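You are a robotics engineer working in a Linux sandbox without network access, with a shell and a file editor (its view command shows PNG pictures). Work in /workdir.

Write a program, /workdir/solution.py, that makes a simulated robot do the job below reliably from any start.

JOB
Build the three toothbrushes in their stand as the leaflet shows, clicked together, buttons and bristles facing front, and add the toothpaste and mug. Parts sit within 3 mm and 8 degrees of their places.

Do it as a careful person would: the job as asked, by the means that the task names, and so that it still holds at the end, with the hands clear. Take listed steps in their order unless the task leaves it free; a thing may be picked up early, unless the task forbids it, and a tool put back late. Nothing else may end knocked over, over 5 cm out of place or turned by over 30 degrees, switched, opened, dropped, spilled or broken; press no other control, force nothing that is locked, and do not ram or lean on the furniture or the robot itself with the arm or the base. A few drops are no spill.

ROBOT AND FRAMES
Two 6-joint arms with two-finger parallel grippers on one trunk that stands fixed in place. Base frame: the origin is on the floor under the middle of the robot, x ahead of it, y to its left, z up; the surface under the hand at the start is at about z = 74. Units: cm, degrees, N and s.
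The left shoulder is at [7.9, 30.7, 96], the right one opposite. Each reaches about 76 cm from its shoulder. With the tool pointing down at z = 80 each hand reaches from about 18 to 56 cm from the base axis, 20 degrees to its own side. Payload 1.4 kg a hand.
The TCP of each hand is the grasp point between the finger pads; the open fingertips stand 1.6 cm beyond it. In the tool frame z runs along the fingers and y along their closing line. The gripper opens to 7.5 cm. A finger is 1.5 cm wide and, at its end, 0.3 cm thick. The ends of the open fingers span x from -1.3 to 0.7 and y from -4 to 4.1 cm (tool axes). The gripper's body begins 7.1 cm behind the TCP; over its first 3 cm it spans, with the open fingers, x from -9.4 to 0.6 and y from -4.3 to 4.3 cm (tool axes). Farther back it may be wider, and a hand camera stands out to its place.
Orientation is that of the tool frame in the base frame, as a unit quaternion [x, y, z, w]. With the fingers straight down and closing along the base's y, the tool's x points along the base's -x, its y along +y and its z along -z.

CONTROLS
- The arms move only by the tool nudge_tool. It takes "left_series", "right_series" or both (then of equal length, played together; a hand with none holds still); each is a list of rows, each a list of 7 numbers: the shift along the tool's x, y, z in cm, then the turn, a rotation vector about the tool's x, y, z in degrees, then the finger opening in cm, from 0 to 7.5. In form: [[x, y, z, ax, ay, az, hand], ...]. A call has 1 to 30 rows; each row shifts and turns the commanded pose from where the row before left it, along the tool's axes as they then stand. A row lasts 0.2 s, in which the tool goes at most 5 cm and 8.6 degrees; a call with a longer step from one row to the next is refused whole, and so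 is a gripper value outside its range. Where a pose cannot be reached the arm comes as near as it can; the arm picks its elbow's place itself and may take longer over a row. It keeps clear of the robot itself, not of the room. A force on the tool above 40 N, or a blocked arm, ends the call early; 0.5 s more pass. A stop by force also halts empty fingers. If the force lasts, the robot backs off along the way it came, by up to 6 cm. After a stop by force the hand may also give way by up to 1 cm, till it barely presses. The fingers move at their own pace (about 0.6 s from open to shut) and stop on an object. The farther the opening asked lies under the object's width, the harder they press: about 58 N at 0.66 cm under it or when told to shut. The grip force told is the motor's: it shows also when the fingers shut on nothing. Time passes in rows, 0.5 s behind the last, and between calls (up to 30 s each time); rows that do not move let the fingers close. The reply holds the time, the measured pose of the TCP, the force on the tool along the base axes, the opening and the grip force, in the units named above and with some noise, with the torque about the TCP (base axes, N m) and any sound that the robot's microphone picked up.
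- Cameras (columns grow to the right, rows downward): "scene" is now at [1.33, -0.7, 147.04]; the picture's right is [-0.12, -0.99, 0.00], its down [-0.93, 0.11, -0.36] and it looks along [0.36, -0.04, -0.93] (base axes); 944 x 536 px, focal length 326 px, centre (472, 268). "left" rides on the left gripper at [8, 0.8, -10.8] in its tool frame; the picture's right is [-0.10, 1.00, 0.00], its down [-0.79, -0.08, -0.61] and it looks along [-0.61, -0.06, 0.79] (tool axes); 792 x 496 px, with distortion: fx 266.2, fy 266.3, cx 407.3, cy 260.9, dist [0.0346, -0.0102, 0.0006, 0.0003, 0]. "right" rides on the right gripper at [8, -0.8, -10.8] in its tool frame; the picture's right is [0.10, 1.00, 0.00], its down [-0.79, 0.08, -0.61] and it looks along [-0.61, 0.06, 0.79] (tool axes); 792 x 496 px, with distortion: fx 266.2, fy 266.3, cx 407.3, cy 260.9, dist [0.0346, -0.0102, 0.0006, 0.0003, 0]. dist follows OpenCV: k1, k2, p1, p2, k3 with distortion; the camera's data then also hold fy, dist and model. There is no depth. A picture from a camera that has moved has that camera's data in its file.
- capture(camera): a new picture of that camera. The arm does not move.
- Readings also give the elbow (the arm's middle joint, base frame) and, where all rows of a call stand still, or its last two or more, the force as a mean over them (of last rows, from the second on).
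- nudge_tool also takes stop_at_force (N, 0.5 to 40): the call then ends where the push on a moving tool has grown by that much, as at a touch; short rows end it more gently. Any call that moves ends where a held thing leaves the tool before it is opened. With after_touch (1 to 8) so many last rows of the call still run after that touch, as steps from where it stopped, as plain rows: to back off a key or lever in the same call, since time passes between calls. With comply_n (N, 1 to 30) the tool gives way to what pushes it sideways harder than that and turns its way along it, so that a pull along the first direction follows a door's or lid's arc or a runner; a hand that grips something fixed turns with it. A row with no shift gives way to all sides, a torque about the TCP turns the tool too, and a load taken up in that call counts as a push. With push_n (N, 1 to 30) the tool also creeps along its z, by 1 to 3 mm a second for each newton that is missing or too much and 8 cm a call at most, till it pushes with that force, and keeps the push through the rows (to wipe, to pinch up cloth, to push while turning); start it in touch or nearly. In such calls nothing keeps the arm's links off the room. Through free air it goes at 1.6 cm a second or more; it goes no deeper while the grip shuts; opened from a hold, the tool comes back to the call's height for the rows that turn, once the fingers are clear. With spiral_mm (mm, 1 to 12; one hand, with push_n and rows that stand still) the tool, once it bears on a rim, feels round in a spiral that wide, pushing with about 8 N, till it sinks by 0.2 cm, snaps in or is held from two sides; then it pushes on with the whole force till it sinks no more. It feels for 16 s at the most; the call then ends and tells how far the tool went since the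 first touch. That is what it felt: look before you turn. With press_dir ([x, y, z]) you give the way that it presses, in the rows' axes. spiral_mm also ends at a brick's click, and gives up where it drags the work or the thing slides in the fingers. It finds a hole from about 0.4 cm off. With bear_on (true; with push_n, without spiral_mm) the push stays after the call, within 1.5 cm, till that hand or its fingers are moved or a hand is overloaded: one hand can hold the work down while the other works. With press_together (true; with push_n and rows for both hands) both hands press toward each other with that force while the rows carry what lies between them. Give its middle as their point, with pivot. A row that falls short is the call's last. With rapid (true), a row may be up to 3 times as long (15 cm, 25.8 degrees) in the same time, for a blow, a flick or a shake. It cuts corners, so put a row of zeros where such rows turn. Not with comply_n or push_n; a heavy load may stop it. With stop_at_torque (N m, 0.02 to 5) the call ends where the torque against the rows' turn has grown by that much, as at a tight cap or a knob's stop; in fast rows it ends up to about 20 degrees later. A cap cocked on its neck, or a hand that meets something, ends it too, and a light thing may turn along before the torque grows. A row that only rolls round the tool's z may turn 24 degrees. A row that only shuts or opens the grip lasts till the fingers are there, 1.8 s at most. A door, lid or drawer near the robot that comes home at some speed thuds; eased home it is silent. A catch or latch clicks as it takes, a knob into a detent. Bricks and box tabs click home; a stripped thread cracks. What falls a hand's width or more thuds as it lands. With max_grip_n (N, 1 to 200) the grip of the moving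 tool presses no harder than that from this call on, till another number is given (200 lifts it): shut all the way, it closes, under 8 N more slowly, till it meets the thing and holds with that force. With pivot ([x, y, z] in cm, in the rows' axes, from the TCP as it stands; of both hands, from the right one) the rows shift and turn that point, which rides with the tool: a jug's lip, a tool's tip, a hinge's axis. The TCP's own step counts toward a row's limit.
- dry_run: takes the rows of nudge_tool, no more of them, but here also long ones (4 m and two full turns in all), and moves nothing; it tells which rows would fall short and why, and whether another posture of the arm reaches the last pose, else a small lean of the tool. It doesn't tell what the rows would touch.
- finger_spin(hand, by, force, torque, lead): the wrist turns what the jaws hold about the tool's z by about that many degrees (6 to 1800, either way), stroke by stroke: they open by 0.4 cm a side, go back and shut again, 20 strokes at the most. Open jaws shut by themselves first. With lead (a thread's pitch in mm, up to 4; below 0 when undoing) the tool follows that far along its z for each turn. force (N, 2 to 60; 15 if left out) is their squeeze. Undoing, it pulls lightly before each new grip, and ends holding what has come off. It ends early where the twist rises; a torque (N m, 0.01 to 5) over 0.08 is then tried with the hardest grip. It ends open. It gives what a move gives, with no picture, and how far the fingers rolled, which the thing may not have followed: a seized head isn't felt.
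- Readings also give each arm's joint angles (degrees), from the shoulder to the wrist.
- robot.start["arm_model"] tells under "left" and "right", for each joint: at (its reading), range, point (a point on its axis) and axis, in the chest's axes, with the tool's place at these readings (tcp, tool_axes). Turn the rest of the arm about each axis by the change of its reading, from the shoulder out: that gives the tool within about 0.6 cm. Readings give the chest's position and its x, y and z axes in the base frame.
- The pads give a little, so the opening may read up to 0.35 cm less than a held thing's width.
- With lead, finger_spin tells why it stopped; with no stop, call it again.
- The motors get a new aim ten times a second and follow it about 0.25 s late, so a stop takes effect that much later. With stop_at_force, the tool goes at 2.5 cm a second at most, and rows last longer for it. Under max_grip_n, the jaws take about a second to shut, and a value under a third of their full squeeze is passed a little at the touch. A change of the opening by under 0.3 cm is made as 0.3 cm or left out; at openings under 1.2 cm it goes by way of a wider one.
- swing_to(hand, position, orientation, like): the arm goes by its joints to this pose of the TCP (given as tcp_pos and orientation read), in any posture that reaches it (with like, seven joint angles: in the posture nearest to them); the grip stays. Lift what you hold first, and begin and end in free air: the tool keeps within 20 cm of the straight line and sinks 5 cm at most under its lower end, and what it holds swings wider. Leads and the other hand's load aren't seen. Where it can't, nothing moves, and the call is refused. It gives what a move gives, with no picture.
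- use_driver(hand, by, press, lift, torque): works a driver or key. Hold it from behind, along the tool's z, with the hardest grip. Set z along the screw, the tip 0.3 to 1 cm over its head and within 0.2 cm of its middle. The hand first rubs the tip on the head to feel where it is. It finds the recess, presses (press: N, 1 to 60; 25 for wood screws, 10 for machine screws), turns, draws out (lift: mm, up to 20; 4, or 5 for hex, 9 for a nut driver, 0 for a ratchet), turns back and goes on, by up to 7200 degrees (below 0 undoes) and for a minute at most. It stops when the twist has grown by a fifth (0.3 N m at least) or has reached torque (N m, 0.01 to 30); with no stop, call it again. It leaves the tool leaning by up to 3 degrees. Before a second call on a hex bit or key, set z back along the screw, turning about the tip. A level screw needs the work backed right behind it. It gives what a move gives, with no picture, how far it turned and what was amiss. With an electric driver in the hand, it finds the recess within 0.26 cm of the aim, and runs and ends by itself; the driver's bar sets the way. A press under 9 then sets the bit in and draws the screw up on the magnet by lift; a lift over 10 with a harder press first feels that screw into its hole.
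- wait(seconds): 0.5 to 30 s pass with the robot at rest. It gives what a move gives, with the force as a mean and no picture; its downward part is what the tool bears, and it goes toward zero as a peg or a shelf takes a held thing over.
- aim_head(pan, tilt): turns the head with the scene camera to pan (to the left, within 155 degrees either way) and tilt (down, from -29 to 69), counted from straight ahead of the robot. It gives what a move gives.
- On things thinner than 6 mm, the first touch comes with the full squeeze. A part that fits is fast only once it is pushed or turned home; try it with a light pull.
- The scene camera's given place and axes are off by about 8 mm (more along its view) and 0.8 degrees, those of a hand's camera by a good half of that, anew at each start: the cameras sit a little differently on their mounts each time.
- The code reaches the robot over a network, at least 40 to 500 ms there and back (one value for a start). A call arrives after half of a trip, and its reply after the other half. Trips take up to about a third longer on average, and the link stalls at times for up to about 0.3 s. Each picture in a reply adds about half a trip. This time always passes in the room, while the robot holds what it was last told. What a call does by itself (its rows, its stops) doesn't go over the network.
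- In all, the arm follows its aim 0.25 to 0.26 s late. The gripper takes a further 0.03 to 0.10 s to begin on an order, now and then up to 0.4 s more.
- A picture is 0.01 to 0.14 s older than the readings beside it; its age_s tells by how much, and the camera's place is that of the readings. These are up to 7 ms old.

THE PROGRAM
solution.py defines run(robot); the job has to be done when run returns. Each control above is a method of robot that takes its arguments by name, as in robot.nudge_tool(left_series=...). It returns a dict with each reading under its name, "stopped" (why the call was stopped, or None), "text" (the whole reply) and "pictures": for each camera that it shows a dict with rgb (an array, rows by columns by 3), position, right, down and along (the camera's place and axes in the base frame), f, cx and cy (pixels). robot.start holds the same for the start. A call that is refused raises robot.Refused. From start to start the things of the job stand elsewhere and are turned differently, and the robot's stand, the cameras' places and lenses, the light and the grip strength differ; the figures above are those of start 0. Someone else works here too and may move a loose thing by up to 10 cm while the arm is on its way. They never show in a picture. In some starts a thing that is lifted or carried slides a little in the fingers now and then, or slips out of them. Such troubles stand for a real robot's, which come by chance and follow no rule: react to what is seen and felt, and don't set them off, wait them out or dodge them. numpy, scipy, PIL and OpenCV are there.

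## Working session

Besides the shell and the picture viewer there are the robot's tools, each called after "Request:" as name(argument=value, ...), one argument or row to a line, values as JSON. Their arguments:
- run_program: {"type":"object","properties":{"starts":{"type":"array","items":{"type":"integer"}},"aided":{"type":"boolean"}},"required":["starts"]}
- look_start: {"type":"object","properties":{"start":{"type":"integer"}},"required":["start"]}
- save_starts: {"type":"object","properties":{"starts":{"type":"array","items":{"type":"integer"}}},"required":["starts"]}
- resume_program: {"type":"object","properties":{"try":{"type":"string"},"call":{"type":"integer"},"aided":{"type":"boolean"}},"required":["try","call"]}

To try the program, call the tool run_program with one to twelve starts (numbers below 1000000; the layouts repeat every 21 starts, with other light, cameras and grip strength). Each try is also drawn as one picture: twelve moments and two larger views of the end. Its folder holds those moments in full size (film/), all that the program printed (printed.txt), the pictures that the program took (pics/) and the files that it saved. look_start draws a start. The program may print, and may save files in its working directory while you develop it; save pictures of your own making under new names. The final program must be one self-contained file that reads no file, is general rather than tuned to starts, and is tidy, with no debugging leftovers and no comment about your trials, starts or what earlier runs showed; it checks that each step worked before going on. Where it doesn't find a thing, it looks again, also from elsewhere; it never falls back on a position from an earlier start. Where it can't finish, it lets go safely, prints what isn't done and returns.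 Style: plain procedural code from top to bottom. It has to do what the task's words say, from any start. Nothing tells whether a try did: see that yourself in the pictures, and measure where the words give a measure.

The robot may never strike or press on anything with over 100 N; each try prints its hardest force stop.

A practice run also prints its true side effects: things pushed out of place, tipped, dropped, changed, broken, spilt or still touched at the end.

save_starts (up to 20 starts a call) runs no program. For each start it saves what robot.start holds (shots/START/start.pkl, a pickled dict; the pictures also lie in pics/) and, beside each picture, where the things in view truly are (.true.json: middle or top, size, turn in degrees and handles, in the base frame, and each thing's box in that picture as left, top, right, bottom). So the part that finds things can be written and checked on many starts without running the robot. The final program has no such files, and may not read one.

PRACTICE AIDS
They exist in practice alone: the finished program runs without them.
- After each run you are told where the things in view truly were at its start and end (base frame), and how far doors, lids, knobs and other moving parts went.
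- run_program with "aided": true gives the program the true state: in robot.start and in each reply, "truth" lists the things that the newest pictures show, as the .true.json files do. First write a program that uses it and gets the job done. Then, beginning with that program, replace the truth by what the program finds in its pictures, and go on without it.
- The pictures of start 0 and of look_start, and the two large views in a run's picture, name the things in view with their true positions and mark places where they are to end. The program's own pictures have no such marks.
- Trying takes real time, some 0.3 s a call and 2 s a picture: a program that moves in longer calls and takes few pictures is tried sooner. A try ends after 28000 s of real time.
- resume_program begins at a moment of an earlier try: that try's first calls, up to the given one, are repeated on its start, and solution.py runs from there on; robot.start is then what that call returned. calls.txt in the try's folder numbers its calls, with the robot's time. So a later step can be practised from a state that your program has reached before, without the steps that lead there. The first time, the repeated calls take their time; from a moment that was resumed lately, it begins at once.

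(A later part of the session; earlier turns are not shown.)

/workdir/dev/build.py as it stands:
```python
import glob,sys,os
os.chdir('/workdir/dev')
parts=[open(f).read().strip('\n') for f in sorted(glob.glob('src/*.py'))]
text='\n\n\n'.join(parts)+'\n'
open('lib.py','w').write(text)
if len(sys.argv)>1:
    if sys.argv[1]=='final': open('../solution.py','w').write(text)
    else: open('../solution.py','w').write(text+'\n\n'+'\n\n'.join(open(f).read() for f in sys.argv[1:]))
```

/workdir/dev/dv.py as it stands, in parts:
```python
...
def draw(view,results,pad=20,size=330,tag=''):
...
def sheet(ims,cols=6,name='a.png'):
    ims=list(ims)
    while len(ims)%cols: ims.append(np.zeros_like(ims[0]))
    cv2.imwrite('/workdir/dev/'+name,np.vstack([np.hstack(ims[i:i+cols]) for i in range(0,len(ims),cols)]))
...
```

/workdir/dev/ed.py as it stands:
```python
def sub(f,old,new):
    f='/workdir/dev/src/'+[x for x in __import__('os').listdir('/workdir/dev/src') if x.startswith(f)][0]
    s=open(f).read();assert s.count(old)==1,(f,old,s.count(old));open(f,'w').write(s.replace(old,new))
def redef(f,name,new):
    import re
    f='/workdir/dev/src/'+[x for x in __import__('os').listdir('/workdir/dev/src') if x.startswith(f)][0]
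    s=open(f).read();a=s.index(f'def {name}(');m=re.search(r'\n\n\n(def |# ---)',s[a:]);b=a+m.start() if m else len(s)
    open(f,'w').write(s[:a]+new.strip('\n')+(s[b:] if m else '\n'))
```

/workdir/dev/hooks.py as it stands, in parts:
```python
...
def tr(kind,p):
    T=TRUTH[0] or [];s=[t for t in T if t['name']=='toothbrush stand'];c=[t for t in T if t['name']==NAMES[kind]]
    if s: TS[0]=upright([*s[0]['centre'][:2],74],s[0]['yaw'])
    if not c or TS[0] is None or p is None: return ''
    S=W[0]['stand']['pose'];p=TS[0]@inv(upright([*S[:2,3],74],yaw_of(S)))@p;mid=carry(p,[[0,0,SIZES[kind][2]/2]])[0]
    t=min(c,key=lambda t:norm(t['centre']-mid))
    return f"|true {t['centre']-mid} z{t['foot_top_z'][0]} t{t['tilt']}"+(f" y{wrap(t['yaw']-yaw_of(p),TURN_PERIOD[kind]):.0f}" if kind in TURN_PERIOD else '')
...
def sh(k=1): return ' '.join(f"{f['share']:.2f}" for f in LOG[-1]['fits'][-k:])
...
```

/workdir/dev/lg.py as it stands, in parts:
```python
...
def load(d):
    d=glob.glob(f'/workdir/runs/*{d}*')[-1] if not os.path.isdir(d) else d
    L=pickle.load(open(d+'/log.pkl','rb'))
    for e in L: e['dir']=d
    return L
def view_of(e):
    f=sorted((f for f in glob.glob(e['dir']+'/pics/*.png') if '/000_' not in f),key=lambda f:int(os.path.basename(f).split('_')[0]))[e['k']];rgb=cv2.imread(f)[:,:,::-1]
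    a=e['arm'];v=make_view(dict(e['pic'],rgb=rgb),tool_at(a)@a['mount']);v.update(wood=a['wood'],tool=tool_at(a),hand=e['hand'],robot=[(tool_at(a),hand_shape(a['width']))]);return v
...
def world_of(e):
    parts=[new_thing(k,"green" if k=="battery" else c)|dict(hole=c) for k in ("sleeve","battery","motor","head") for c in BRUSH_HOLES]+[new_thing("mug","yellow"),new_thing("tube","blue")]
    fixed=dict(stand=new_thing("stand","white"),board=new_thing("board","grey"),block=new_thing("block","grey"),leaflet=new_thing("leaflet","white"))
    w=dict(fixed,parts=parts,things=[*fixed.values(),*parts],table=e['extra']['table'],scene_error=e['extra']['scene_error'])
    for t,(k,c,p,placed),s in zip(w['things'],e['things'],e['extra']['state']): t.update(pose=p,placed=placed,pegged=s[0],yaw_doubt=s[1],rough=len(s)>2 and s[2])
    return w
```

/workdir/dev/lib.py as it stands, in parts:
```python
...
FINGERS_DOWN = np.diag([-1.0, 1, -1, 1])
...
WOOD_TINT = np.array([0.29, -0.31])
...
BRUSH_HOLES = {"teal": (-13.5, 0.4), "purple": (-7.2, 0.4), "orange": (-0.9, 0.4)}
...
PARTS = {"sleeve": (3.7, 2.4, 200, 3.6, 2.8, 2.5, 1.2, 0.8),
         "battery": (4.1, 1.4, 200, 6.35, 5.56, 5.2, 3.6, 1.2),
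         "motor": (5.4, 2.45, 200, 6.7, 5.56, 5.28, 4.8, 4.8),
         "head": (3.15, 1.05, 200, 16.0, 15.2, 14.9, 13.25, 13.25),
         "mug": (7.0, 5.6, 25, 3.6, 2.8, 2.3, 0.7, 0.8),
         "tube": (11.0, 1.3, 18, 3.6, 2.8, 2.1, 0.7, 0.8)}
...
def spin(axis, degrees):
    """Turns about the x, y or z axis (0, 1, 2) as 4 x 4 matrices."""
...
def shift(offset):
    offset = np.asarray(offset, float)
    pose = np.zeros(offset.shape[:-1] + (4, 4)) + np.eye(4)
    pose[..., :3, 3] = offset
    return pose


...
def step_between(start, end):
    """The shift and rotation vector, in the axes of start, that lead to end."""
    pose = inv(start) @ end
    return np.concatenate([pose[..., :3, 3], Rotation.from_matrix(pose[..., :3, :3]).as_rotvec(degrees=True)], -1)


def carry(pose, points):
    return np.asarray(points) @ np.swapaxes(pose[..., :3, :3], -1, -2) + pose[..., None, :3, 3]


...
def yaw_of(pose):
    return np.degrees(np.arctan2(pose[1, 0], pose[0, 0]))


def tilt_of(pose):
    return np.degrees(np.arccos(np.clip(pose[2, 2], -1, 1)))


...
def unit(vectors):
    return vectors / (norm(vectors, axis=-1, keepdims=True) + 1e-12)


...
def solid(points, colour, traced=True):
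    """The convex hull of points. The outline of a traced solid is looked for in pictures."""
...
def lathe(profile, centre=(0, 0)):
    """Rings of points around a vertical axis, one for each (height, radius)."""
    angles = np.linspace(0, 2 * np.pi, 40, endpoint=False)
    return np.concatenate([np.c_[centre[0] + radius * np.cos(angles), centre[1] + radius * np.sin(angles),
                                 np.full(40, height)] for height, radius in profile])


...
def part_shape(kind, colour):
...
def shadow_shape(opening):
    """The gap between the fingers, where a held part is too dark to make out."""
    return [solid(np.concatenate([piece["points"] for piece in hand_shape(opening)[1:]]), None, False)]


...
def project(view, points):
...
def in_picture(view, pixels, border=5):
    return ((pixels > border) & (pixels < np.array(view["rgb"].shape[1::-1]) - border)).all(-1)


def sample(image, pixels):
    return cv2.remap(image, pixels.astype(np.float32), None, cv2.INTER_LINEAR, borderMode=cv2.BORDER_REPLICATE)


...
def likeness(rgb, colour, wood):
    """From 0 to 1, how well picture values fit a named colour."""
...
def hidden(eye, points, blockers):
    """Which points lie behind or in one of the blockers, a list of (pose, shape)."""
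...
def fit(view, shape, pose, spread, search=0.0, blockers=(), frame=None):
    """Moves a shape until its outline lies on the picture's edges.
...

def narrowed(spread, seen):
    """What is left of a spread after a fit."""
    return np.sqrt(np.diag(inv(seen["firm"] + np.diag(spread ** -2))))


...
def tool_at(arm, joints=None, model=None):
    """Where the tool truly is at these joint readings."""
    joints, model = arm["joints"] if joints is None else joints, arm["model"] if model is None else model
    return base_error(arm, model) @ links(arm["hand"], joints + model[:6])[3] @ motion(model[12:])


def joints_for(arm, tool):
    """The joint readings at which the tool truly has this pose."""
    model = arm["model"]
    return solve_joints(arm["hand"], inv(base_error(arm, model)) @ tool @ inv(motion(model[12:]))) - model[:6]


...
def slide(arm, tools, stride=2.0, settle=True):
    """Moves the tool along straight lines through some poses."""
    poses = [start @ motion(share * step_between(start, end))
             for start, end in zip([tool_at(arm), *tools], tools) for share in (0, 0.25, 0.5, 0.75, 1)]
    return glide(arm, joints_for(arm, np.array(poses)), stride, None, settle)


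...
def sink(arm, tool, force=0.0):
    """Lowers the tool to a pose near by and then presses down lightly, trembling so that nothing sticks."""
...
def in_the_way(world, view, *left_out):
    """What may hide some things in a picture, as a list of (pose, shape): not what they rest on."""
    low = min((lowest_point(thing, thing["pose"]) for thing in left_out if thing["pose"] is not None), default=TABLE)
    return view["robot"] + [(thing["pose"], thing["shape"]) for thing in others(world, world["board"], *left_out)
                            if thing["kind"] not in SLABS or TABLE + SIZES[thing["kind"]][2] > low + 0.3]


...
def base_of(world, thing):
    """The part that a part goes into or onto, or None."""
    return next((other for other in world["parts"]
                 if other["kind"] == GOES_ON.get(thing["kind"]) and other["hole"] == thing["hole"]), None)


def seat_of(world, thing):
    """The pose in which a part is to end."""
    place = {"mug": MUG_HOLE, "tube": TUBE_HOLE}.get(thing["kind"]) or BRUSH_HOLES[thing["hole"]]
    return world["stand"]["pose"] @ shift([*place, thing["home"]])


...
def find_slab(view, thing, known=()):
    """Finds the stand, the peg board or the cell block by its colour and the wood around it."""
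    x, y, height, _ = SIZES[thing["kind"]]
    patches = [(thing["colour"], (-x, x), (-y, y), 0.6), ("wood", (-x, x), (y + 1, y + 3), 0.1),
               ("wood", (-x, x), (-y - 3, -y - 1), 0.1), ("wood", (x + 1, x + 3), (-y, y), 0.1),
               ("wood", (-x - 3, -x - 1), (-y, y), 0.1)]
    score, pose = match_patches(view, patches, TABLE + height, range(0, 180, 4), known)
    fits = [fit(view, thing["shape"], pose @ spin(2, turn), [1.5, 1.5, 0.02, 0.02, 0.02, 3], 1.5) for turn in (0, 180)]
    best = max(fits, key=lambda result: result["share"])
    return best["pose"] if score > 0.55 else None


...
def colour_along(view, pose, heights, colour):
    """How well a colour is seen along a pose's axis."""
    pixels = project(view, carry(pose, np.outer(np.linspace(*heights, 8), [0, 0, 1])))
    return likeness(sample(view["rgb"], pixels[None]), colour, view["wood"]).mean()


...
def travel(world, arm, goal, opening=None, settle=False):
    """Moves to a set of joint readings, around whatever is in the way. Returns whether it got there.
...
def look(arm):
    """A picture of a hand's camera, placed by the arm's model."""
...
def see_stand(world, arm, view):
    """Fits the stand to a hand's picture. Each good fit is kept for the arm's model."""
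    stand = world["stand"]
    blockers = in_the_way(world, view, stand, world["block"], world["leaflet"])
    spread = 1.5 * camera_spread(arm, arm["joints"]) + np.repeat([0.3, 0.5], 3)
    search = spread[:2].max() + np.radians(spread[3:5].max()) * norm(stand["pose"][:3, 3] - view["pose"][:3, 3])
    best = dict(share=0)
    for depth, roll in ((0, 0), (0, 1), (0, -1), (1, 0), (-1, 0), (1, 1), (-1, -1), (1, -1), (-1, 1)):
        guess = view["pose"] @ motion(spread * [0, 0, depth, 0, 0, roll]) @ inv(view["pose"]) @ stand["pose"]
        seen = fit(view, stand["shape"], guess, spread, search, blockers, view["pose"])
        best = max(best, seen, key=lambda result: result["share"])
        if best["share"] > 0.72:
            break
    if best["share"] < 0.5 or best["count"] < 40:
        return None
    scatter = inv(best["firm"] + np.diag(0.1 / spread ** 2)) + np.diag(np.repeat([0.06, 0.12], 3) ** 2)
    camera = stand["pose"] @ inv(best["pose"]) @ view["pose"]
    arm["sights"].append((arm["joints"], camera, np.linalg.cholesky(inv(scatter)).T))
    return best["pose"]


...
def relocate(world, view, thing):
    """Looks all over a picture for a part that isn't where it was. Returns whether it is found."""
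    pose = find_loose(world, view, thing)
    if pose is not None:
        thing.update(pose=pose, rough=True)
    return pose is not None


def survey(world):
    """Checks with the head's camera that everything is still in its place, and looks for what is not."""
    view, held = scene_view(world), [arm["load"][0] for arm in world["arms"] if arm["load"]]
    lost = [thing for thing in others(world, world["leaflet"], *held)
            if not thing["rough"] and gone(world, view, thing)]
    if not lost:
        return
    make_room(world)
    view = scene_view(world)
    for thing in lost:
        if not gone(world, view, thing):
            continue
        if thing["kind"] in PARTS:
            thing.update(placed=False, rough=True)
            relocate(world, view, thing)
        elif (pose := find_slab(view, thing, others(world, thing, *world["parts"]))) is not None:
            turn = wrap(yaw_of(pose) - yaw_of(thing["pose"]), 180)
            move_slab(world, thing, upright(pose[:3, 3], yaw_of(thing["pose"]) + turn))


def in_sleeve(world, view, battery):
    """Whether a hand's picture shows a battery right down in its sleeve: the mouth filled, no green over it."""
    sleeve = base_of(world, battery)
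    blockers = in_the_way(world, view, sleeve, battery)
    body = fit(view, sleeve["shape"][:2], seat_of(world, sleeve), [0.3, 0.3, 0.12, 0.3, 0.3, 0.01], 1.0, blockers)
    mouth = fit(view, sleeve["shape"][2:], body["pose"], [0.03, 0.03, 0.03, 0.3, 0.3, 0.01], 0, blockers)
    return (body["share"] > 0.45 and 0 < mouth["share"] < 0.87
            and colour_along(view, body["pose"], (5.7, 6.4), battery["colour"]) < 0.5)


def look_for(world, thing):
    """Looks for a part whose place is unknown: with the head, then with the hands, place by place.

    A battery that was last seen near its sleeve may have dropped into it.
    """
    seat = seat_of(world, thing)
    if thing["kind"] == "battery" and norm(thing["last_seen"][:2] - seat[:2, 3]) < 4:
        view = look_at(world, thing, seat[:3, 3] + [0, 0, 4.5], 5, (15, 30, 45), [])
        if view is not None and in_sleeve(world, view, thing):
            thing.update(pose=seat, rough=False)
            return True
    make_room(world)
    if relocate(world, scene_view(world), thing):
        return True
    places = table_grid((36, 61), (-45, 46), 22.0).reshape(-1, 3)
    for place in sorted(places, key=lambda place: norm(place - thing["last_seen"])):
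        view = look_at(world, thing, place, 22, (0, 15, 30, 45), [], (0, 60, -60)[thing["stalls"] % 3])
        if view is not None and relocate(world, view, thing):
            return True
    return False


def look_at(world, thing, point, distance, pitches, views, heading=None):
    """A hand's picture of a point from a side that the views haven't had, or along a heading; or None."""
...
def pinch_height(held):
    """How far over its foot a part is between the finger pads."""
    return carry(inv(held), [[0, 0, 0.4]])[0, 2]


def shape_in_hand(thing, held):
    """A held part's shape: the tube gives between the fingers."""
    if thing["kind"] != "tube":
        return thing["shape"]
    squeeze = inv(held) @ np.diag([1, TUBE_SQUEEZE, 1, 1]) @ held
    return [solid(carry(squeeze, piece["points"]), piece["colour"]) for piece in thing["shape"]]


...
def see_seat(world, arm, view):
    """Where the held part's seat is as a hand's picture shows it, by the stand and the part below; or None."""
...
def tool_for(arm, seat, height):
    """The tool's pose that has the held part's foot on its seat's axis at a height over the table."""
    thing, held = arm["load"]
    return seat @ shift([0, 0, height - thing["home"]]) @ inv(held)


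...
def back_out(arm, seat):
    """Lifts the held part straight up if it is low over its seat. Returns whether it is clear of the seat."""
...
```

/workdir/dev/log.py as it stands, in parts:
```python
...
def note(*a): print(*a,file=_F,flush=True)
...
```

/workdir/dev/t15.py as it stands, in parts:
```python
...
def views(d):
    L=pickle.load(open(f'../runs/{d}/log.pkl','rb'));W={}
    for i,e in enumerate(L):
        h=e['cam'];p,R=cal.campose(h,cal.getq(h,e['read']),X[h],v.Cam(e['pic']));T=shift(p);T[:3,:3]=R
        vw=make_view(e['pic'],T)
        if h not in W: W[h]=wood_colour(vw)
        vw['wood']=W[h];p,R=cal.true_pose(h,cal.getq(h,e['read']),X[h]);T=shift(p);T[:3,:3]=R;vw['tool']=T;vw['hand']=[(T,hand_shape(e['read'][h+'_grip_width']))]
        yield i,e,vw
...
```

View /workdir/dev/b.png

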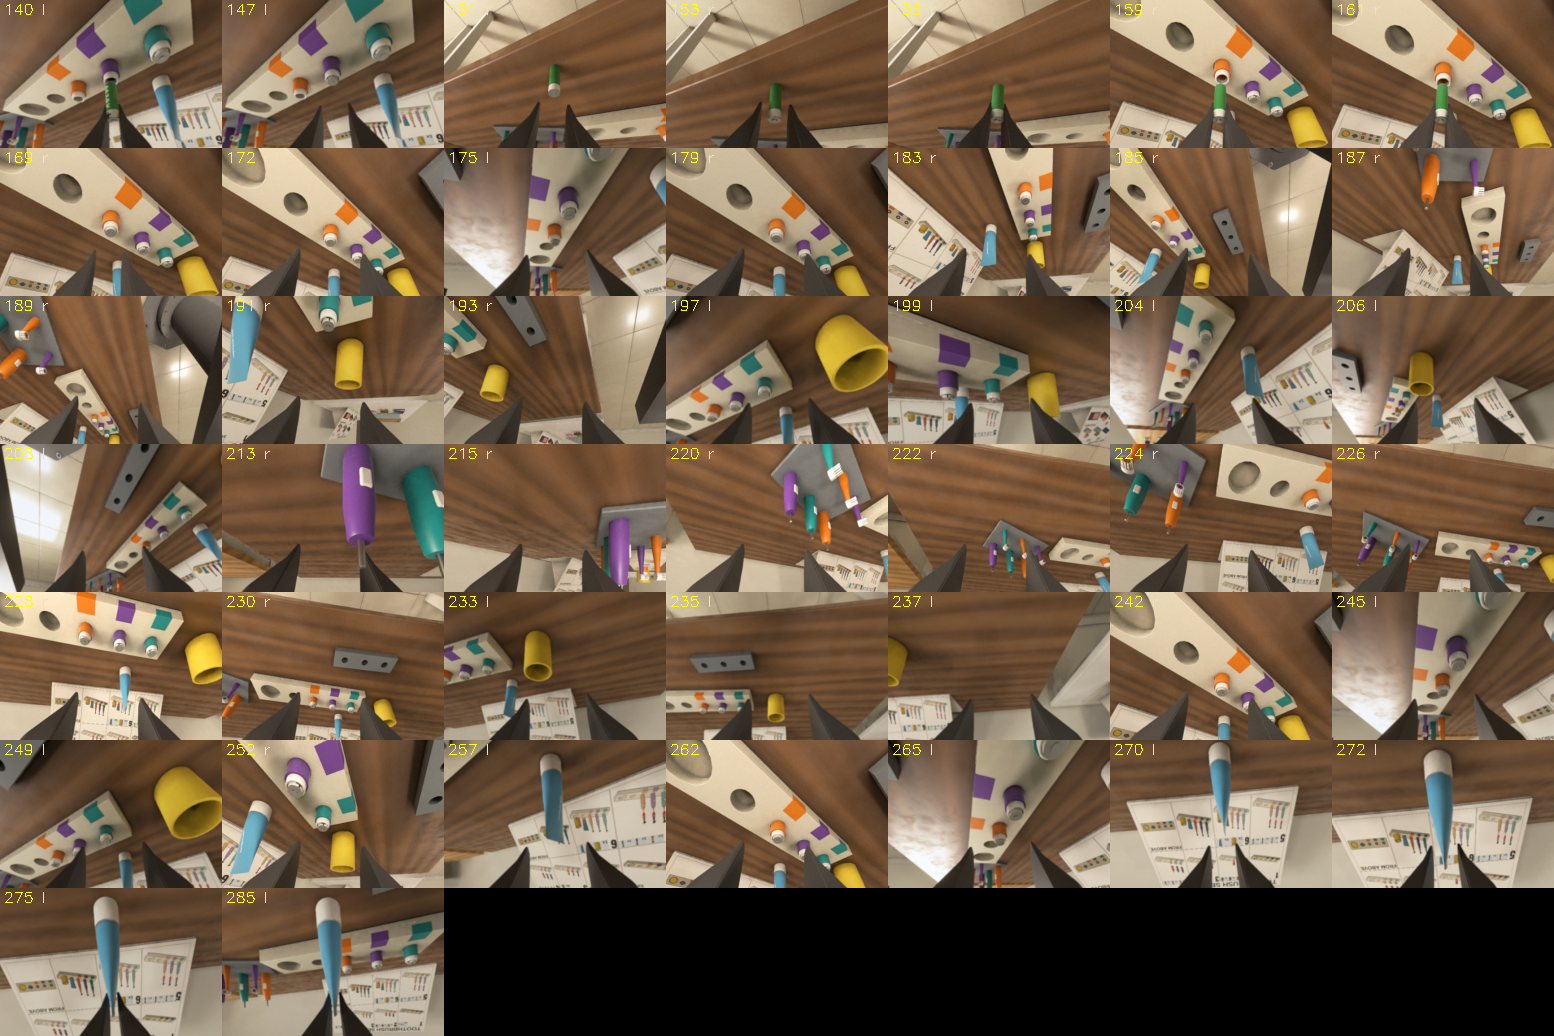

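View /workdir/dev/a.png

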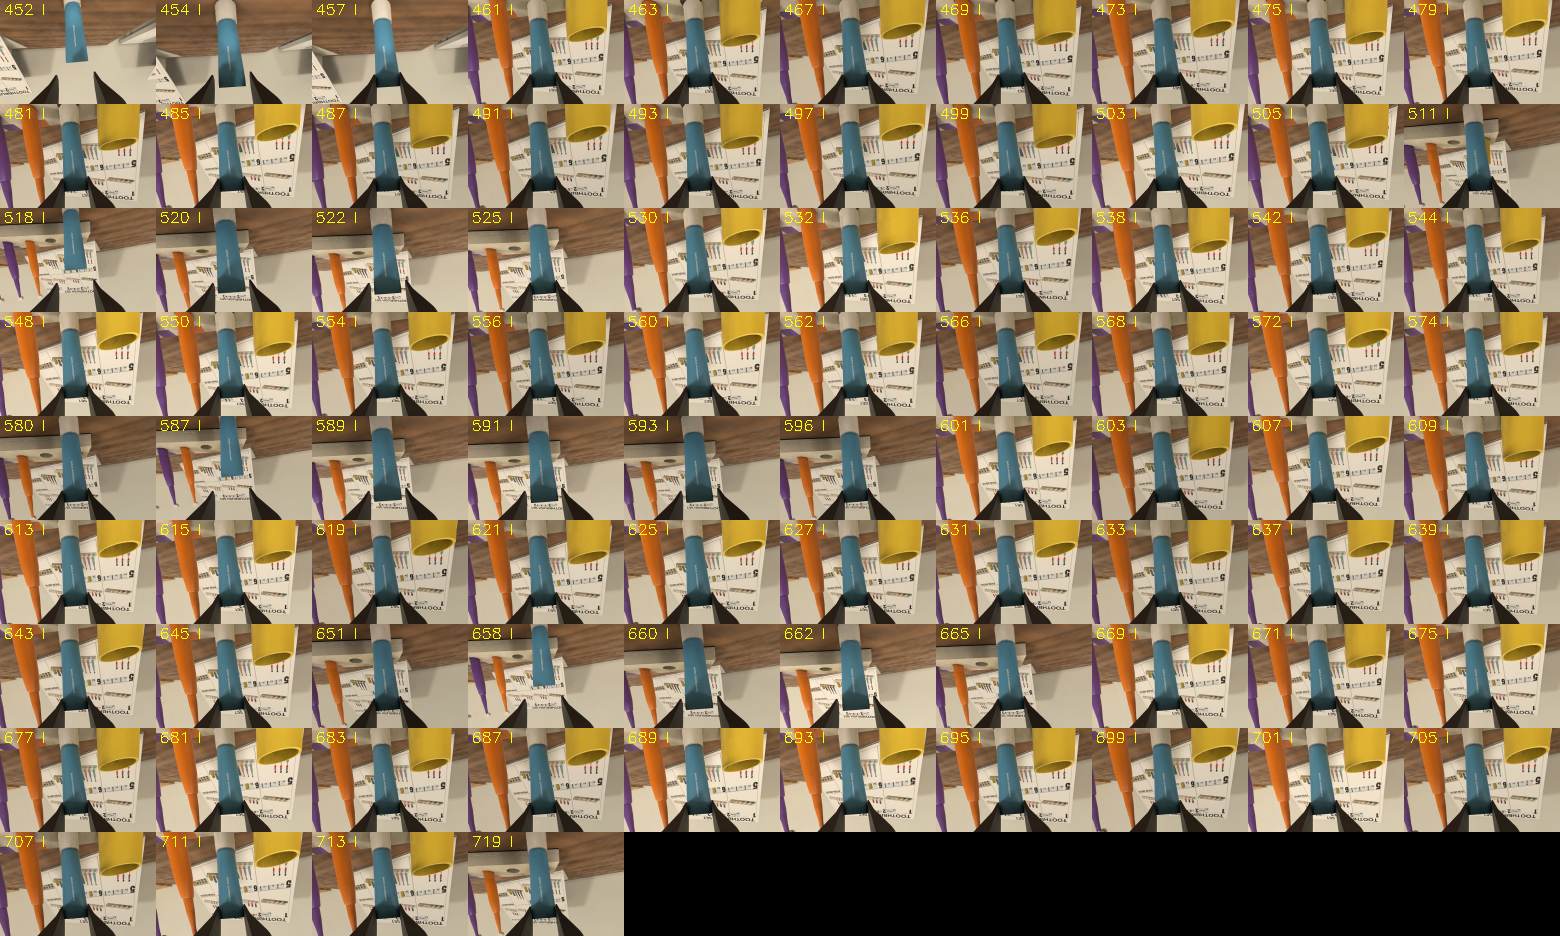

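```bash
cd /workdir/dev; grep -h "in sleeve" ../runs/03[3-9]*/notes.txt ../runs/04*/notes.txt | sort | awk '{print $3,$4,$5}' | sort -k1,1 -k3,3n | awk '{printf "%s:%s/%s ", substr($1,1,1),$2,$3}' | fold -w 200 | tail -12; cat dv.py | cut -c1-220; ls ../runs | sed 's/_start.*//' | uniq -c | tail -14; df -h /workdir | tail -1
```

```text
.43 T:0.60/0.45 T:0.56/0.46 T:0.62/0.46 T:0.65/0.46 T:0.68/0.46 T:0.67/0.47 T:0.68/0.47 T:0.68/0.47 T:0.76/0.47 T:0.58/0.48 T:0.55/0.49 T:0.62/0.49 T:0.65/0.49 T:0.68/0.49 T:0.82/0.49 T:0.59/0.50 T:0.
62/0.50 T:0.68/0.50 T:0.70/0.50 T:0.71/0.50 T:0.72/0.50 T:0.85/0.50 T:0.59/0.51 T:0.68/0.51 T:0.73/0.51 T:0.75/0.51 T:0.60/0.52 T:0.60/0.52 T:0.61/0.52 T:0.66/0.52 T:0.67/0.52 T:0.70/0.52 T:0.78/0.52 
T:0.59/0.53 T:0.60/0.53 T:0.60/0.53 T:0.61/0.53 T:0.63/0.53 T:0.64/0.53 T:0.69/0.53 T:0.71/0.53 T:0.71/0.53 T:0.72/0.53 T:0.78/0.53 T:0.59/0.54 T:0.60/0.54 T:0.63/0.55 T:0.68/0.55 T:0.80/0.55 T:0.54/0
.56 T:0.55/0.56 T:0.56/0.56 T:0.65/0.56 T:0.71/0.56 T:0.72/0.56 T:0.72/0.56 T:0.72/0.56 T:0.72/0.56 T:0.74/0.56 T:0.76/0.56 T:0.77/0.56 T:0.52/0.57 T:0.56/0.57 T:0.64/0.57 T:0.68/0.57 T:0.69/0.57 T:0.
71/0.57 T:0.72/0.57 T:0.73/0.57 T:0.75/0.57 T:0.77/0.57 T:0.60/0.58 T:0.63/0.58 T:0.70/0.58 T:0.79/0.58 T:0.81/0.58 T:0.57/0.59 T:0.59/0.59 T:0.62/0.59 T:0.67/0.59 T:0.70/0.59 T:0.71/0.59 T:0.72/0.59 
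T:0.72/0.59 T:0.73/0.59 T:0.73/0.59 T:0.79/0.59 T:0.60/0.60 T:0.62/0.60 T:0.66/0.60 T:0.66/0.60 T:0.67/0.60 T:0.67/0.60 T:0.72/0.60 T:0.80/0.60 T:0.64/0.61 T:0.65/0.61 T:0.67/0.61 T:0.68/0.61 T:0.68/0
.61 T:0.71/0.61 T:0.72/0.61 T:0.82/0.61 T:0.63/0.62 T:0.65/0.62 T:0.66/0.62 T:0.71/0.62 T:0.59/0.63 T:0.59/0.63 T:0.60/0.63 T:0.68/0.63 T:0.69/0.63 T:0.69/0.63 T:0.71/0.63 T:0.71/0.63 T:0.74/0.63 T:0.
75/0.63 T:0.79/0.63 T:0.80/0.63 T:0.80/0.63 T:0.82/0.63 T:0.63/0.64 T:0.64/0.64 T:0.66/0.64 T:0.66/0.64 T:0.69/0.64 T:0.70/0.64 T:0.73/0.64 T:0.57/0.65 T:0.60/0.65 T:0.70/0.65 T:0.72/0.65 T:0.73/0.65 
T:0.79/0.65 T:0.61/0.66 T:0.63/0.66 T:0.70/0.66 T:0.62/0.67 T:0.63/0.67 T:0.67/0.67 T:0.67/0.67 T:0.85/0.67 T:0.56/0.68 T:0.64/0.68 T:0.65/0.68 T:0.65/0.68 T:0.66/0.68 T:0.72/0.68 T:0.78/0.68 T:0.64/0
.69 T:0.65/0.69 T:0.66/0.69 T:0.68/0.69 T:0.69/0.69 T:0.70/0.69 T:0.75/0.69 T:0.78/0.69 T:0.60/0.70 T:0.64/0.70 T:0.66/0.70 T:0.67/0.70 T:0.74/0.70 T:0.74/0.70 T:0.83/0.70 T:0.67/0.71 T:0.69/0.71 T:0.
93/0.71 T:0.70/0.72 T:0.75/0.72 T:0.76/0.72 T:0.70/0.73 T:0.71/0.73 T:0.73/0.73 T:0.76/0.73 T:0.76/0.74 T:0.66/0.75 T:0.78/0.75 T:0.69/0.76 T:0.76/0.76 T:0.72/0.77 T:0.77/0.77 T:0.69/0.78 T:0.89/0.84 
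T:0.90/0.85 import pickle,glob,json,sys,time
from lib import *
np.set_printoptions(precision=2,suppress=True,linewidth=220)
def draw(view,results,pad=20,size=330,tag=''):
    px=np.concatenate([r['line']['pixels'] for r in results if 'line' in r]) if any('line' in r for r in results) else np.array([[300,200],[500,300]])
    c=(px.min(0)+px.max(0))/2;half=(px.max(0)-px.min(0)).max()/2+pad;k=size/2/half
    g=(np.stack(np.meshgrid(np.arange(size),np.arange(size)),-1)-size/2)/k+c
    im=np.ascontiguousarray(cv2.remap(view['rgb'],g.astype(np.float32),None,cv2.INTER_CUBIC).clip(0,255).astype(np.uint8)[:,:,::-1])
    for r in results:
        if 'line' not in r: continue
        for u,f in zip(r['line']['pixels'],r['found']): cv2.circle(im,tuple((((u-c)*k+size/2)*16).astype(int)),12,(0,255,0) if f else (0,0,255),-1,cv2.LINE_AA,4)
    cv2.putText(im,tag,(3,13),0,.45,(255,255,0),1);return im
def sheet(ims,cols=6,name='a.png'):
    ims=list(ims)
    while len(ims)%cols: ims.append(np.zeros_like(ims[0]))
    cv2.imwrite('/workdir/dev/'+name,np.vstack([np.hstack(ims[i:i+cols]) for i in range(0,len(ims),cols)]))
KIND={'battery sleeve':'sleeve','toothbrush battery':'battery','motor unit':'motor','brush head':'head','toothpaste tube':'tube','tooth mug':'mug','peg board':'board','cell block':'block','toothbrush stand':'stand'}
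def tpose(t): return upright([*t['centre'][:2],t['foot_top_z'][0]],t['yaw'])
     10 029
      1 030
      1 031
      1 032
      1 033
     12 034
      1 035
      8 036
     12 037
      8 038
     12 039
     10 040
     12 041
      4 042
/dev/vda        252G   14G   68G  17% /
```

```bash
cd /workdir/dev; cat > t95.py <<'E'
from lg import *
import random;random.seed(1)
out=[]
runs=[d for d in sorted(glob.glob('/workdir/runs/03[4-9]_*')+glob.glob('/workdir/runs/04[02]_*')) if os.path.exists(d+'/log.pkl')]
for d in runs:
    L=load(d);N=open(d+'/notes.txt').read()
    for e in L:
        if e['where'] not in('see_home','look_for','line_up','inspect'): continue
        w=None
        for i in range(3):
            sl,ba,mo=e['things'][4+i],e['things'][7+i],e['things'][10+i]
            if not sl[3] or mo[3] or e['extra']['cur']>9 or e['extra']['cur']<4: continue
            cur=e['extra']['cur']==7+i
            if e['where']=='line_up' and (cur or random.random()>.3): continue
            if cur and e['where']!='see_home' and not e['truth']: continue
            w=w or world_of(e);s=w['parts'][i];S=seat_of(w,s);v=view_of(e)
            if norm(S[:3,3]-v['pose'][:3,3])>26 or not in_picture(v,project(v,carry(S,[[0,0,0],[0,0,6]])),20).all(): continue
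            ts=[t for t in e['truth'] or [] if t['name']=='toothbrush battery' and norm(np.array(t['centre'][:2])-S[:2,3])<2.2 and abs(t['foot_top_z'][0]-75.2)<.2]
            lab=bool(ba[3] or ts)
            if cur and not lab: print('cur not in',d,e['n'])
            px=project(v,carry(S,[[0,0,4]]))[0].round().astype(int);x0,y0=np.maximum(px-70,0)
            v=dict(v,rgb=v['rgb'][y0:y0+140,x0:x0+140].astype(np.uint8),centre=v['centre']-[x0,y0])
            bl=in_the_way(w,v,s,w['parts'][3+i])+([(v['tool']@e['load'][2],w['things'][e['extra']['cur']]['shape'])] if e['load'] else [])
            if hidden(v['pose'][:3,3],carry(S,lathe([(4.8,.8)])),bl).any(): continue
            v.pop('robot');out.append(dict(run=d[-12:],n=e['n'],i=i,lab=lab,cur=cur,where=e['where'],view=v,S=S,bl=[(p,sh) for p,sh in bl if norm(p[:3,3]-S[:3,3])<9]))
pickle.dump(out,open('mouth.pkl','wb'));print(len(out),sum(o['lab'] for o in out),sum(o['cur'] for o in out))
E
time python3 t95.py; ls -la mouth.pkl
```

```text
cur not in /workdir/runs/038_start115 181
cur not in /workdir/runs/038_start115 186
cur not in /workdir/runs/038_start120 144
cur not in /workdir/runs/038_start120 146
cur not in /workdir/runs/038_start120 187
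cur not in /workdir/runs/039_start124 189
cur not in /workdir/runs/039_start124 214
cur not in /workdir/runs/039_start129 151
cur not in /workdir/runs/039_start131 144
cur not in /workdir/runs/039_start131 146
cur not in /workdir/runs/039_start131 185
cur not in /workdir/runs/039_start131 207
cur not in /workdir/runs/040_start139 198
cur not in /workdir/runs/040_start139 255
cur not in /workdir/runs/040_start139 264
cur not in /workdir/runs/040_start139 288
844 408 208
-rw-r--r-- 1 agent agent 179377664 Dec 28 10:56 mouth.pkl
real	1m51.245s
user	1m47.684s
sys	0m1.878s
```

```bash
cd /workdir/dev; cat > t96.py <<'E'
from lg import *
D=pickle.load(open('mouth.pkl','rb'));R=[]
for o in D:
    v=dict(o['view'],rgb=o['view']['rgb'].astype(np.float32));sh=part_shape('sleeve',list(BRUSH_HOLES)[o['i']])
    body=fit(v,sh[:2],o['S'],[0.3,0.3,0.12,0.3,0.3,0.01],1.0,o['bl']);P=body['pose']
    mouth=fit(v,sh[2:],P,[0.03,0.03,0.03,0.3,0.3,0.01],0,o['bl'])
    inner=carry(P,lathe([(4.76,r) for r in (.2,.35,.5)]));ring=carry(P,lathe([(4.76,.86)]))
    g=lambda p:sample(v['rgb'],project(v,p)[None])[0]+4
    a,b=g(inner),g(ring);tint=v['wood']/np.exp([WOOD_TINT[0],0,WOOD_TINT[1]])
    la,lb=np.log(a/tint).min(1),np.log(b/tint).min(1)
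    ray=unit(v['pose'][:3,3]-P[:3,3]-[0,0,4.76])
    R.append([o['lab'],o['cur'],body['share'],mouth['share'],np.median(la)-np.median(lb),np.percentile(la,25)-np.percentile(lb,75),np.median(la),np.degrees(np.arcsin(ray[2])),likeness(a-4,'white',v['wood']).mean()]);o['P']=P
R=np.array(R,float);pickle.dump((R,[o['P'] for o in D]),open('mouth_r.pkl','wb'))
ok=R[:,2]>.3
for k,n in enumerate('body mouth med q25 abs elev white'.split(),2):
    for lab in(0,1): print(n,lab,np.percentile(R[ok&(R[:,0]==lab),k],[0,1,5,25,50,75,95,99,100]))
print((~ok).sum())
E
time python3 t96.py
```

```text
body 0 [0.32 0.46 0.59 0.69 0.77 0.86 0.95 0.97 1.  ]
body 1 [0.31 0.35 0.43 0.53 0.63 0.71 0.81 0.87 0.93]
mouth 0 [0.23 0.58 0.78 1.   1.   1.   1.   1.   1.  ]
mouth 1 [0.16 0.25 0.41 0.53 0.61 0.67 0.79 0.9  0.95]
med 0 [-3.59 -3.01 -1.63 -0.96 -0.81 -0.68 -0.36 -0.03  0.1 ]
med 1 [-0.51 -0.37 -0.3  -0.18 -0.09 -0.04  0.04  0.08  0.33]
q25 0 [-3.8  -3.45 -3.1  -2.17 -1.16 -0.84 -0.53 -0.24 -0.13]
q25 1 [-1.07 -0.66 -0.58 -0.41 -0.33 -0.24 -0.12 -0.06 -0.04]
abs 0 [-2.88 -2.31 -0.97 -0.36 -0.13  0.09  0.33  0.5   0.59]
abs 1 [-0.12 -0.03  0.09  0.25  0.31  0.38  0.53  0.7   0.75]
elev 0 [ 4.95  6.59  9.97 26.59 36.73 42.83 52.22 61.35 66.49]
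elev 1 [13.36 16.18 18.27 34.3  43.12 49.28 55.13 60.43 66.17]
white 0 [0.   0.   0.02 0.12 0.24 0.41 0.7  0.86 0.92]
white 1 [0.3  0.42 0.5  0.65 0.71 0.79 0.9  0.98 1.  ]
4
real	0m41.062s
user	0m40.917s
sys	0m0.214s
```

```bash
cd /workdir/dev; cat > t97.py <<'E'
from lg import *
D=pickle.load(open('mouth.pkl','rb'));R,P=pickle.load(open('mouth_r.pkl','rb'))
ims=[]
for o,r,p in zip(D,R,P):
    if (r[0]==0 and (r[4]>-.45) and r[7]>18) or (r[0]==1 and (r[4]<-.36 or r[3]>.87 or r[2]<.33)):
        v=dict(o['view'],rgb=o['view']['rgb'].astype(np.float32));px=project(v,carry(p,lathe([(4.76,.745)])))[::4]
        im=draw(v,[dict(line=dict(pixels=px),found=np.ones(10,bool))],16,150,f"{int(r[0])} {r[2]:.2f} {r[3]:.2f} {r[4]:.2f}");cv2.putText(im,f"e{r[7]:.0f} {o['run'][-3:]} {o['n']}",(3,145),0,.45,(255,255,0),1);ims.append(im)
print(len(ims));sheet(ims,10)
E
python3 t97.py
```

```text
32
```

View /workdir/dev/a.png

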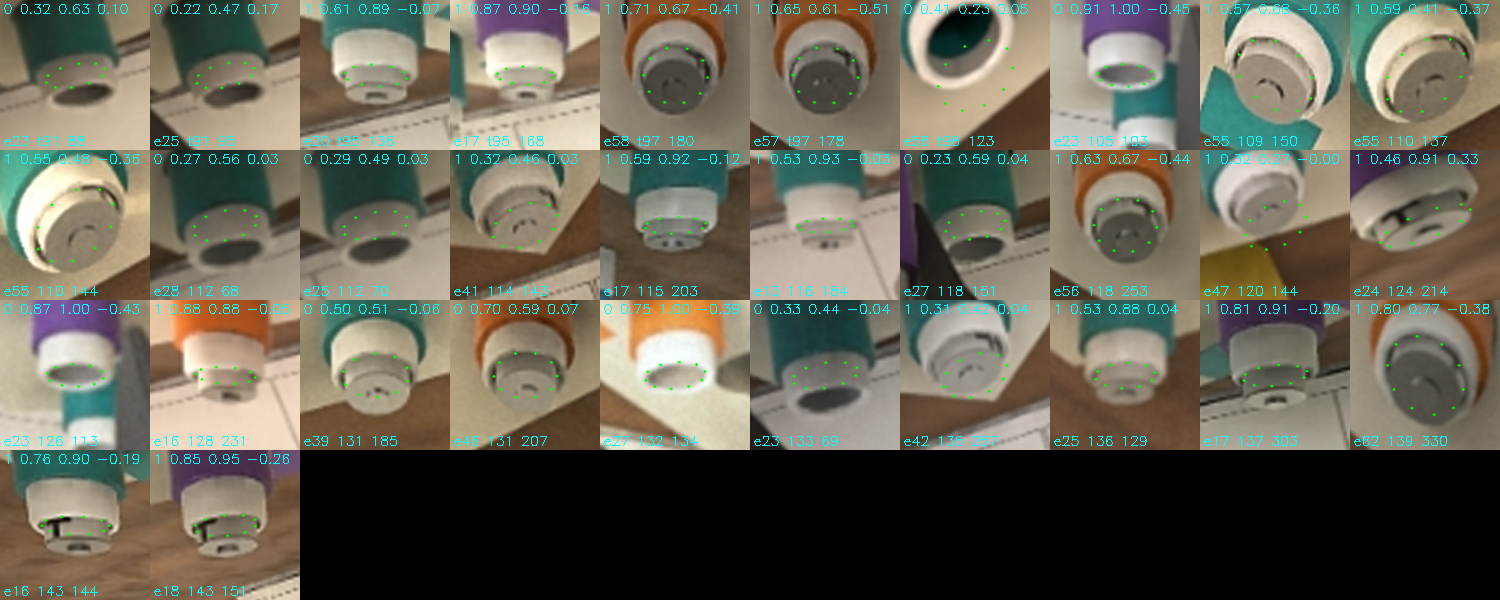

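```bash
cd /workdir/dev; cat > t96.py <<'E'
from lg import *
D=pickle.load(open('mouth.pkl','rb'));R=[]
top=solid(lathe([(4.76,.695),(5.26,.695)]),'white')
for o in D:
    if o['run'].endswith('131') and o['n'] in(185,207): o['lab']=True
    v=dict(o['view'],rgb=o['view']['rgb'].astype(np.float32));sh=part_shape('sleeve',list(BRUSH_HOLES)[o['i']])
    f=lambda s:max((fit(v,s,o['S'],[0.3,0.3,0.12,0.3,0.3,0.01],k,o['bl']) for k in(0,1.0)),key=lambda r:r['share'])
    E,F=f(sh),f(sh[:2]+[top]);P=(E if E['share']>F['share'] else F)['pose']
    mouth=fit(v,sh[2:],P,[0.03,0.03,0.03,0.3,0.3,0.01],0,o['bl'])
    inner=carry(P,lathe([(4.76,r) for r in (.2,.35,.5)]));ring=carry(P,lathe([(4.76,.86)]))
    g=lambda p:sample(v['rgb'],project(v,p)[None])[0]+4
    a,b=g(inner),g(ring);tint=v['wood']/np.exp([WOOD_TINT[0],0,WOOD_TINT[1]])
    la,lb=np.log(a/tint).min(1),np.log(b/tint).min(1)
    ray=unit(v['pose'][:3,3]-P[:3,3]-[0,0,4.76])
    R.append([o['lab'],o['cur'],E['share'],F['share'],F['share']-E['share'],mouth['share'],np.median(la)-np.median(lb),np.log(np.median(a)/np.median(b)),np.degrees(np.arcsin(ray[2]))]);o['P']=P
R=np.array(R,float);pickle.dump((R,[o['P'] for o in D]),open('mouth_r.pkl','wb'))
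for k,n in enumerate('E F diff mouth med simple elev'.split(),2):
    for lab in(0,1): print(n,lab,np.percentile(R[(R[:,0]==lab),k],[0,1,5,25,50,75,95,99,100]))
E
time python3 t96.py
```

```text
E 0 [0.51 0.57 0.62 0.76 0.83 0.89 0.95 0.97 1.  ]
E 1 [0.34 0.36 0.39 0.47 0.54 0.62 0.74 0.82 0.88]
F 0 [0.35 0.41 0.46 0.6  0.68 0.72 0.79 0.84 0.88]
F 1 [0.36 0.41 0.48 0.61 0.71 0.83 0.9  0.94 0.97]
diff 0 [-0.34 -0.3  -0.27 -0.21 -0.16 -0.11 -0.05  0.01  0.08]
diff 1 [-0.08 -0.03  0.01  0.1   0.16  0.22  0.3   0.36  0.4 ]
mouth 0 [0.5  0.68 0.83 1.   1.   1.   1.   1.   1.  ]
mouth 1 [0.25 0.37 0.42 0.53 0.6  0.67 0.77 0.86 0.9 ]
med 0 [-3.59 -3.15 -1.9  -0.99 -0.83 -0.69 -0.44 -0.23 -0.02]
med 1 [-0.51 -0.4  -0.31 -0.18 -0.09 -0.04  0.02  0.07  0.11]
simple 0 [-2.33 -1.91 -1.44 -0.98 -0.82 -0.7  -0.42 -0.21 -0.04]
simple 1 [-0.48 -0.37 -0.28 -0.16 -0.1  -0.06  0.01  0.07  0.11]
elev 0 [ 4.95  6.57  9.98 26.41 36.52 42.77 52.2  61.33 66.85]
elev 1 [13.33 16.17 18.31 34.31 43.23 49.26 55.24 60.43 66.14]
real	1m35.348s
user	1m35.343s
sys	0m0.160s
```

```bash
cd /workdir/dev; cat > t97.py <<'E'
from lg import *
R,P=pickle.load(open('mouth_r.pkl','rb'));y=R[:,0]==1
for k in (0,.1,.2,.3,.5):
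    s=R[:,4]+k*np.maximum(R[:,7],-1)
    print(k,'empty top',np.sort(s[~y])[::-1][:6],'full low',np.sort(s[y])[:6])
s=R[:,4]+.3*np.maximum(R[:,7],-1)
print(R[~y][np.argsort(-s[~y])[:4]]);print(R[y][np.argsort(s[y])[:4]])
E
python3 t97.py
```

```text
0 empty top [0.08 0.06 0.04 0.02 0.01 0.01] full low [-0.08 -0.05 -0.04 -0.04 -0.03 -0.03]
0.1 empty top [ 0.06  0.   -0.04 -0.04 -0.04 -0.05] full low [-0.09 -0.06 -0.05 -0.05 -0.04 -0.04]
0.2 empty top [ 0.04 -0.02 -0.07 -0.08 -0.09 -0.1 ] full low [-0.11 -0.07 -0.07 -0.06 -0.06 -0.06]
0.3 empty top [ 0.02 -0.04 -0.09 -0.12 -0.13 -0.14] full low [-0.12 -0.09 -0.08 -0.07 -0.07 -0.07]
0.5 empty top [-0.02 -0.08 -0.13 -0.17 -0.17 -0.18] full low [-0.15 -0.15 -0.12 -0.12 -0.11 -0.11]
[[ 0.    0.    0.78  0.87  0.08  0.79 -0.23 -0.2  10.81]
 [ 0.    0.    0.72  0.74  0.02  0.84 -0.25 -0.21  6.49]
 [ 0.    0.    0.52  0.49 -0.03  0.87 -0.24 -0.21  6.74]
 [ 0.    0.    0.52  0.53  0.01  0.6  -0.49 -0.44  7.36]]
[[ 1.    0.    0.53  0.45 -0.08  0.75 -0.11 -0.14 32.27]
 [ 1.    0.    0.62  0.6  -0.02  0.85 -0.23 -0.26 17.33]
 [ 1.    0.    0.46  0.45 -0.01  0.43 -0.3  -0.22 42.  ]
 [ 1.    0.    0.48  0.43 -0.05  0.46 -0.03 -0.06 42.72]]
```

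```bash
cd /workdir/dev; grep -n 'key=lambda result: result\["share"\]' src/*.py | cut -c1-170; cat > e.py <<'E'
from ed import *
sub('30','''def narrowed(spread, seen):''','''def best_fit(fits):
    return max(fits, key=lambda seen: seen["share"])


def narrowed(spread, seen):''')
sub('50','''    best = max(fits, key=lambda result: result["share"])
    return best["pose"] if score > 0.55 else None''','''    return best_fit(fits)["pose"] if score > 0.55 else None''')
sub('70','''        seen = fit(view, stand["shape"], guess, spread, search, blockers, view["pose"])
        best = max(best, seen, key=lambda result: result["share"])
''','''        best = best_fit([best, fit(view, stand["shape"], guess, spread, search, blockers, view["pose"])])
''')
redef('75','in_sleeve','''def in_sleeve(world, view, battery):
    """Whether a hand's picture shows a battery right down in its sleeve.

    Its grey end then stands out of the sleeve and leaves no dark mouth, and no green shows over it.
    """
    sleeve, end = base_of(world, battery), solid(lathe([(4.76, 0.695), (5.26, 0.695)]), "white")
    seat, blockers = seat_of(world, sleeve), in_the_way(world, view, sleeve, battery)
    empty, full = (best_fit(fit(view, shape, seat, [0.3, 0.3, 0.12, 0.3, 0.3, 0.01], search, blockers)
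                            for search in (0, 1)) for shape in (sleeve["shape"], [*sleeve["shape"][:2], end]))
    best = best_fit([empty, full])
    rings = carry(best["pose"], lathe([(4.76, 0.35), (4.76, 0.86)])).reshape(2, -1, 3)
    mouth, rim = np.median(sample(view["rgb"], project(view, rings)), axis=(1, 2)) + 4
    return (best["share"] > 0.33 and full["share"] - empty["share"] + 0.3 * max(np.log(mouth / rim), -1) > -0.13
            and colour_along(view, best["pose"], (5.7, 6.4), battery["colour"]) < 0.5)
''')
sub('75','''    seat = seat_of(world, thing)
    if thing["kind"] == "battery" and norm(thing["last_seen"][:2] - seat[:2, 3]) < 4:
        view = look_at(world, thing, seat[:3, 3] + [0, 0, 4.5], 5, (15, 30, 45), [])
        if view is not None and in_sleeve(world, view, thing):
            thing.update(pose=seat, rough=False)
            return True
''','''    seat, views = seat_of(world, thing), []
    while thing["kind"] == "battery" and norm(thing["last_seen"][:2] - seat[:2, 3]) < 4 and len(views) < 2:
        views.append(look_at(world, thing, seat[:3, 3] + [0, 0, 4.5], 5, (15, 30, 45), views))
        if views[-1] is None:
            break
        if in_sleeve(world, views[-1], thing):
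            thing.update(pose=seat, rough=False)
            return True
''')
sub('75','''        if thing["kind"] in PARTS:
            thing.update(placed=False, rough=True)
            relocate(world, view, thing)
''','''        if thing["kind"] in PARTS:
            if not thing["placed"]:
                relocate(world, view, thing)
            thing.update(placed=False, rough=True)
''')
sub('75','''    """Checks with the head's camera that everything is still in its place, and looks for what is not."""''',
'''    """Checks with the head's camera that everything is still in its place, and looks for what is not.

    A part that seems gone from its seat first gets a closer look there.
    """''')
E
python3 e.py; python3 build.py; cat > t96.py <<'E'
from lg import *
import lib
D=pickle.load(open('mouth.pkl','rb'));bad=[]
for o in D:
    if o['run'].endswith('131') and o['n'] in(185,207): o['lab']=True
    v=dict(o['view'],rgb=o['view']['rgb'].astype(np.float32));c=list(BRUSH_HOLES)[o['i']]
    lib.base_of=lambda w,b:dict(shape=part_shape('sleeve',c));lib.seat_of=lambda w,s:o['S'];lib.in_the_way=lambda *a:o['bl']
    r=lib.in_sleeve(None,v,dict(colour='green'))
    if r!=o['lab']: bad.append((o['run'],o['n'],o['lab'],o['where'],round(np.degrees(np.arcsin(unit(v['pose'][:3,3]-o['S'][:3,3]-[0,0,4.76])[2])))))
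print(len(D),bad)
E
(python3 t96.py > o1.txt 2>&1 &)
cat > x12.py <<'E'
def see_tube(world,arm,view,zs=0.02):
    thing,held=arm['load'];blockers=[*in_the_way(world,view,thing),(view['tool'],shadow_shape(arm['width']))]
    pose,shape=view['tool']@held,shape_in_hand(thing,held)
    frame=pose@shift([0,0,pinch_height(held)])@spin(2,yaw_of(inv(held)@spin(2,90))-90)
    best=best_fit(fit(view,shape,frame@spin(1,s)@inv(frame)@pose,[0.03,0.15,zs,2,4,1],k,blockers,frame@spin(1,s)) for s,k in((0,0),(0,1),(6,1),(-6,1)))
    arm['load']=(thing,inv(view['tool'])@best['pose']);return best['share'],step_between(frame,best['pose']@inv(pose)@frame)
def test(w,a):
    t=a['load'][0];S=seat_of(w,t)
    turn=min(spin(2,[0,180]),key=lambda s:norm(joints_for(a,tool_for(a,S@s,5))-GOAL))
    travel(w,a,joints_for(a,tool_for(a,S@turn,t['hover']+1.3)),settle=True)
    def see(tag):
        v=look(a);sh_,st=see_tube(w,a,v);s=see_seat(w,a,v)@turn;F=spin(2,-yaw_of(tool_at(a)@FINGERS_DOWN))[:3,:3]
        note(f'@ {tag} share {sh_:.2f} swing {st[4]:.1f} roll {st[3]:.1f} w {a["width"]} foot',F@((tool_at(a)@a['load'][1])[:3,3]-s[:3,3])-[0,0,2],'base',F@(s-S)[:3,3],f'tilt {tilt_of(tool_at(a)@a["load"][1]):.1f}',tr('tube',tool_at(a)@a['load'][1]));return s
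    for f,l in OFFS:
        s=see('high');slide(a,[tool_for(a,s,t['hover'])]);s=see('hover')
        g=shift(spin(2,yaw_of(tool_at(a)@FINGERS_DOWN))[:3,:2]@[f,l])@s
        slide(a,[tool_for(a,g,t['hover'])]);note('@ ---- offset',f,l)
        sink(a,tool_for(a,g,t['rim']-DEPTH));see('low');back_out(a,s)
E
cat > x12a.py <<'E'
GOAL=np.array([-29,40,70,52,-27,-55.]);DEPTH=0.7
OFFS=[(0,0),(-.15,0),(-.3,0),(-.45,0),(-.6,0),(.15,0),(.3,0),(.45,0),(0,1.5),(-.15,.2),(-.15,-.2),(-.15,.35),(-.15,-.35)]
E
cat x12.py x12a.py > x12b.py; python3 mkres.py 042_start151 446 x12b.py
```

```text
src/50_scene.py:112:    best = max(fits, key=lambda result: result["share"])
src/70_sight.py:58:        best = max(best, seen, key=lambda result: result["share"])
```

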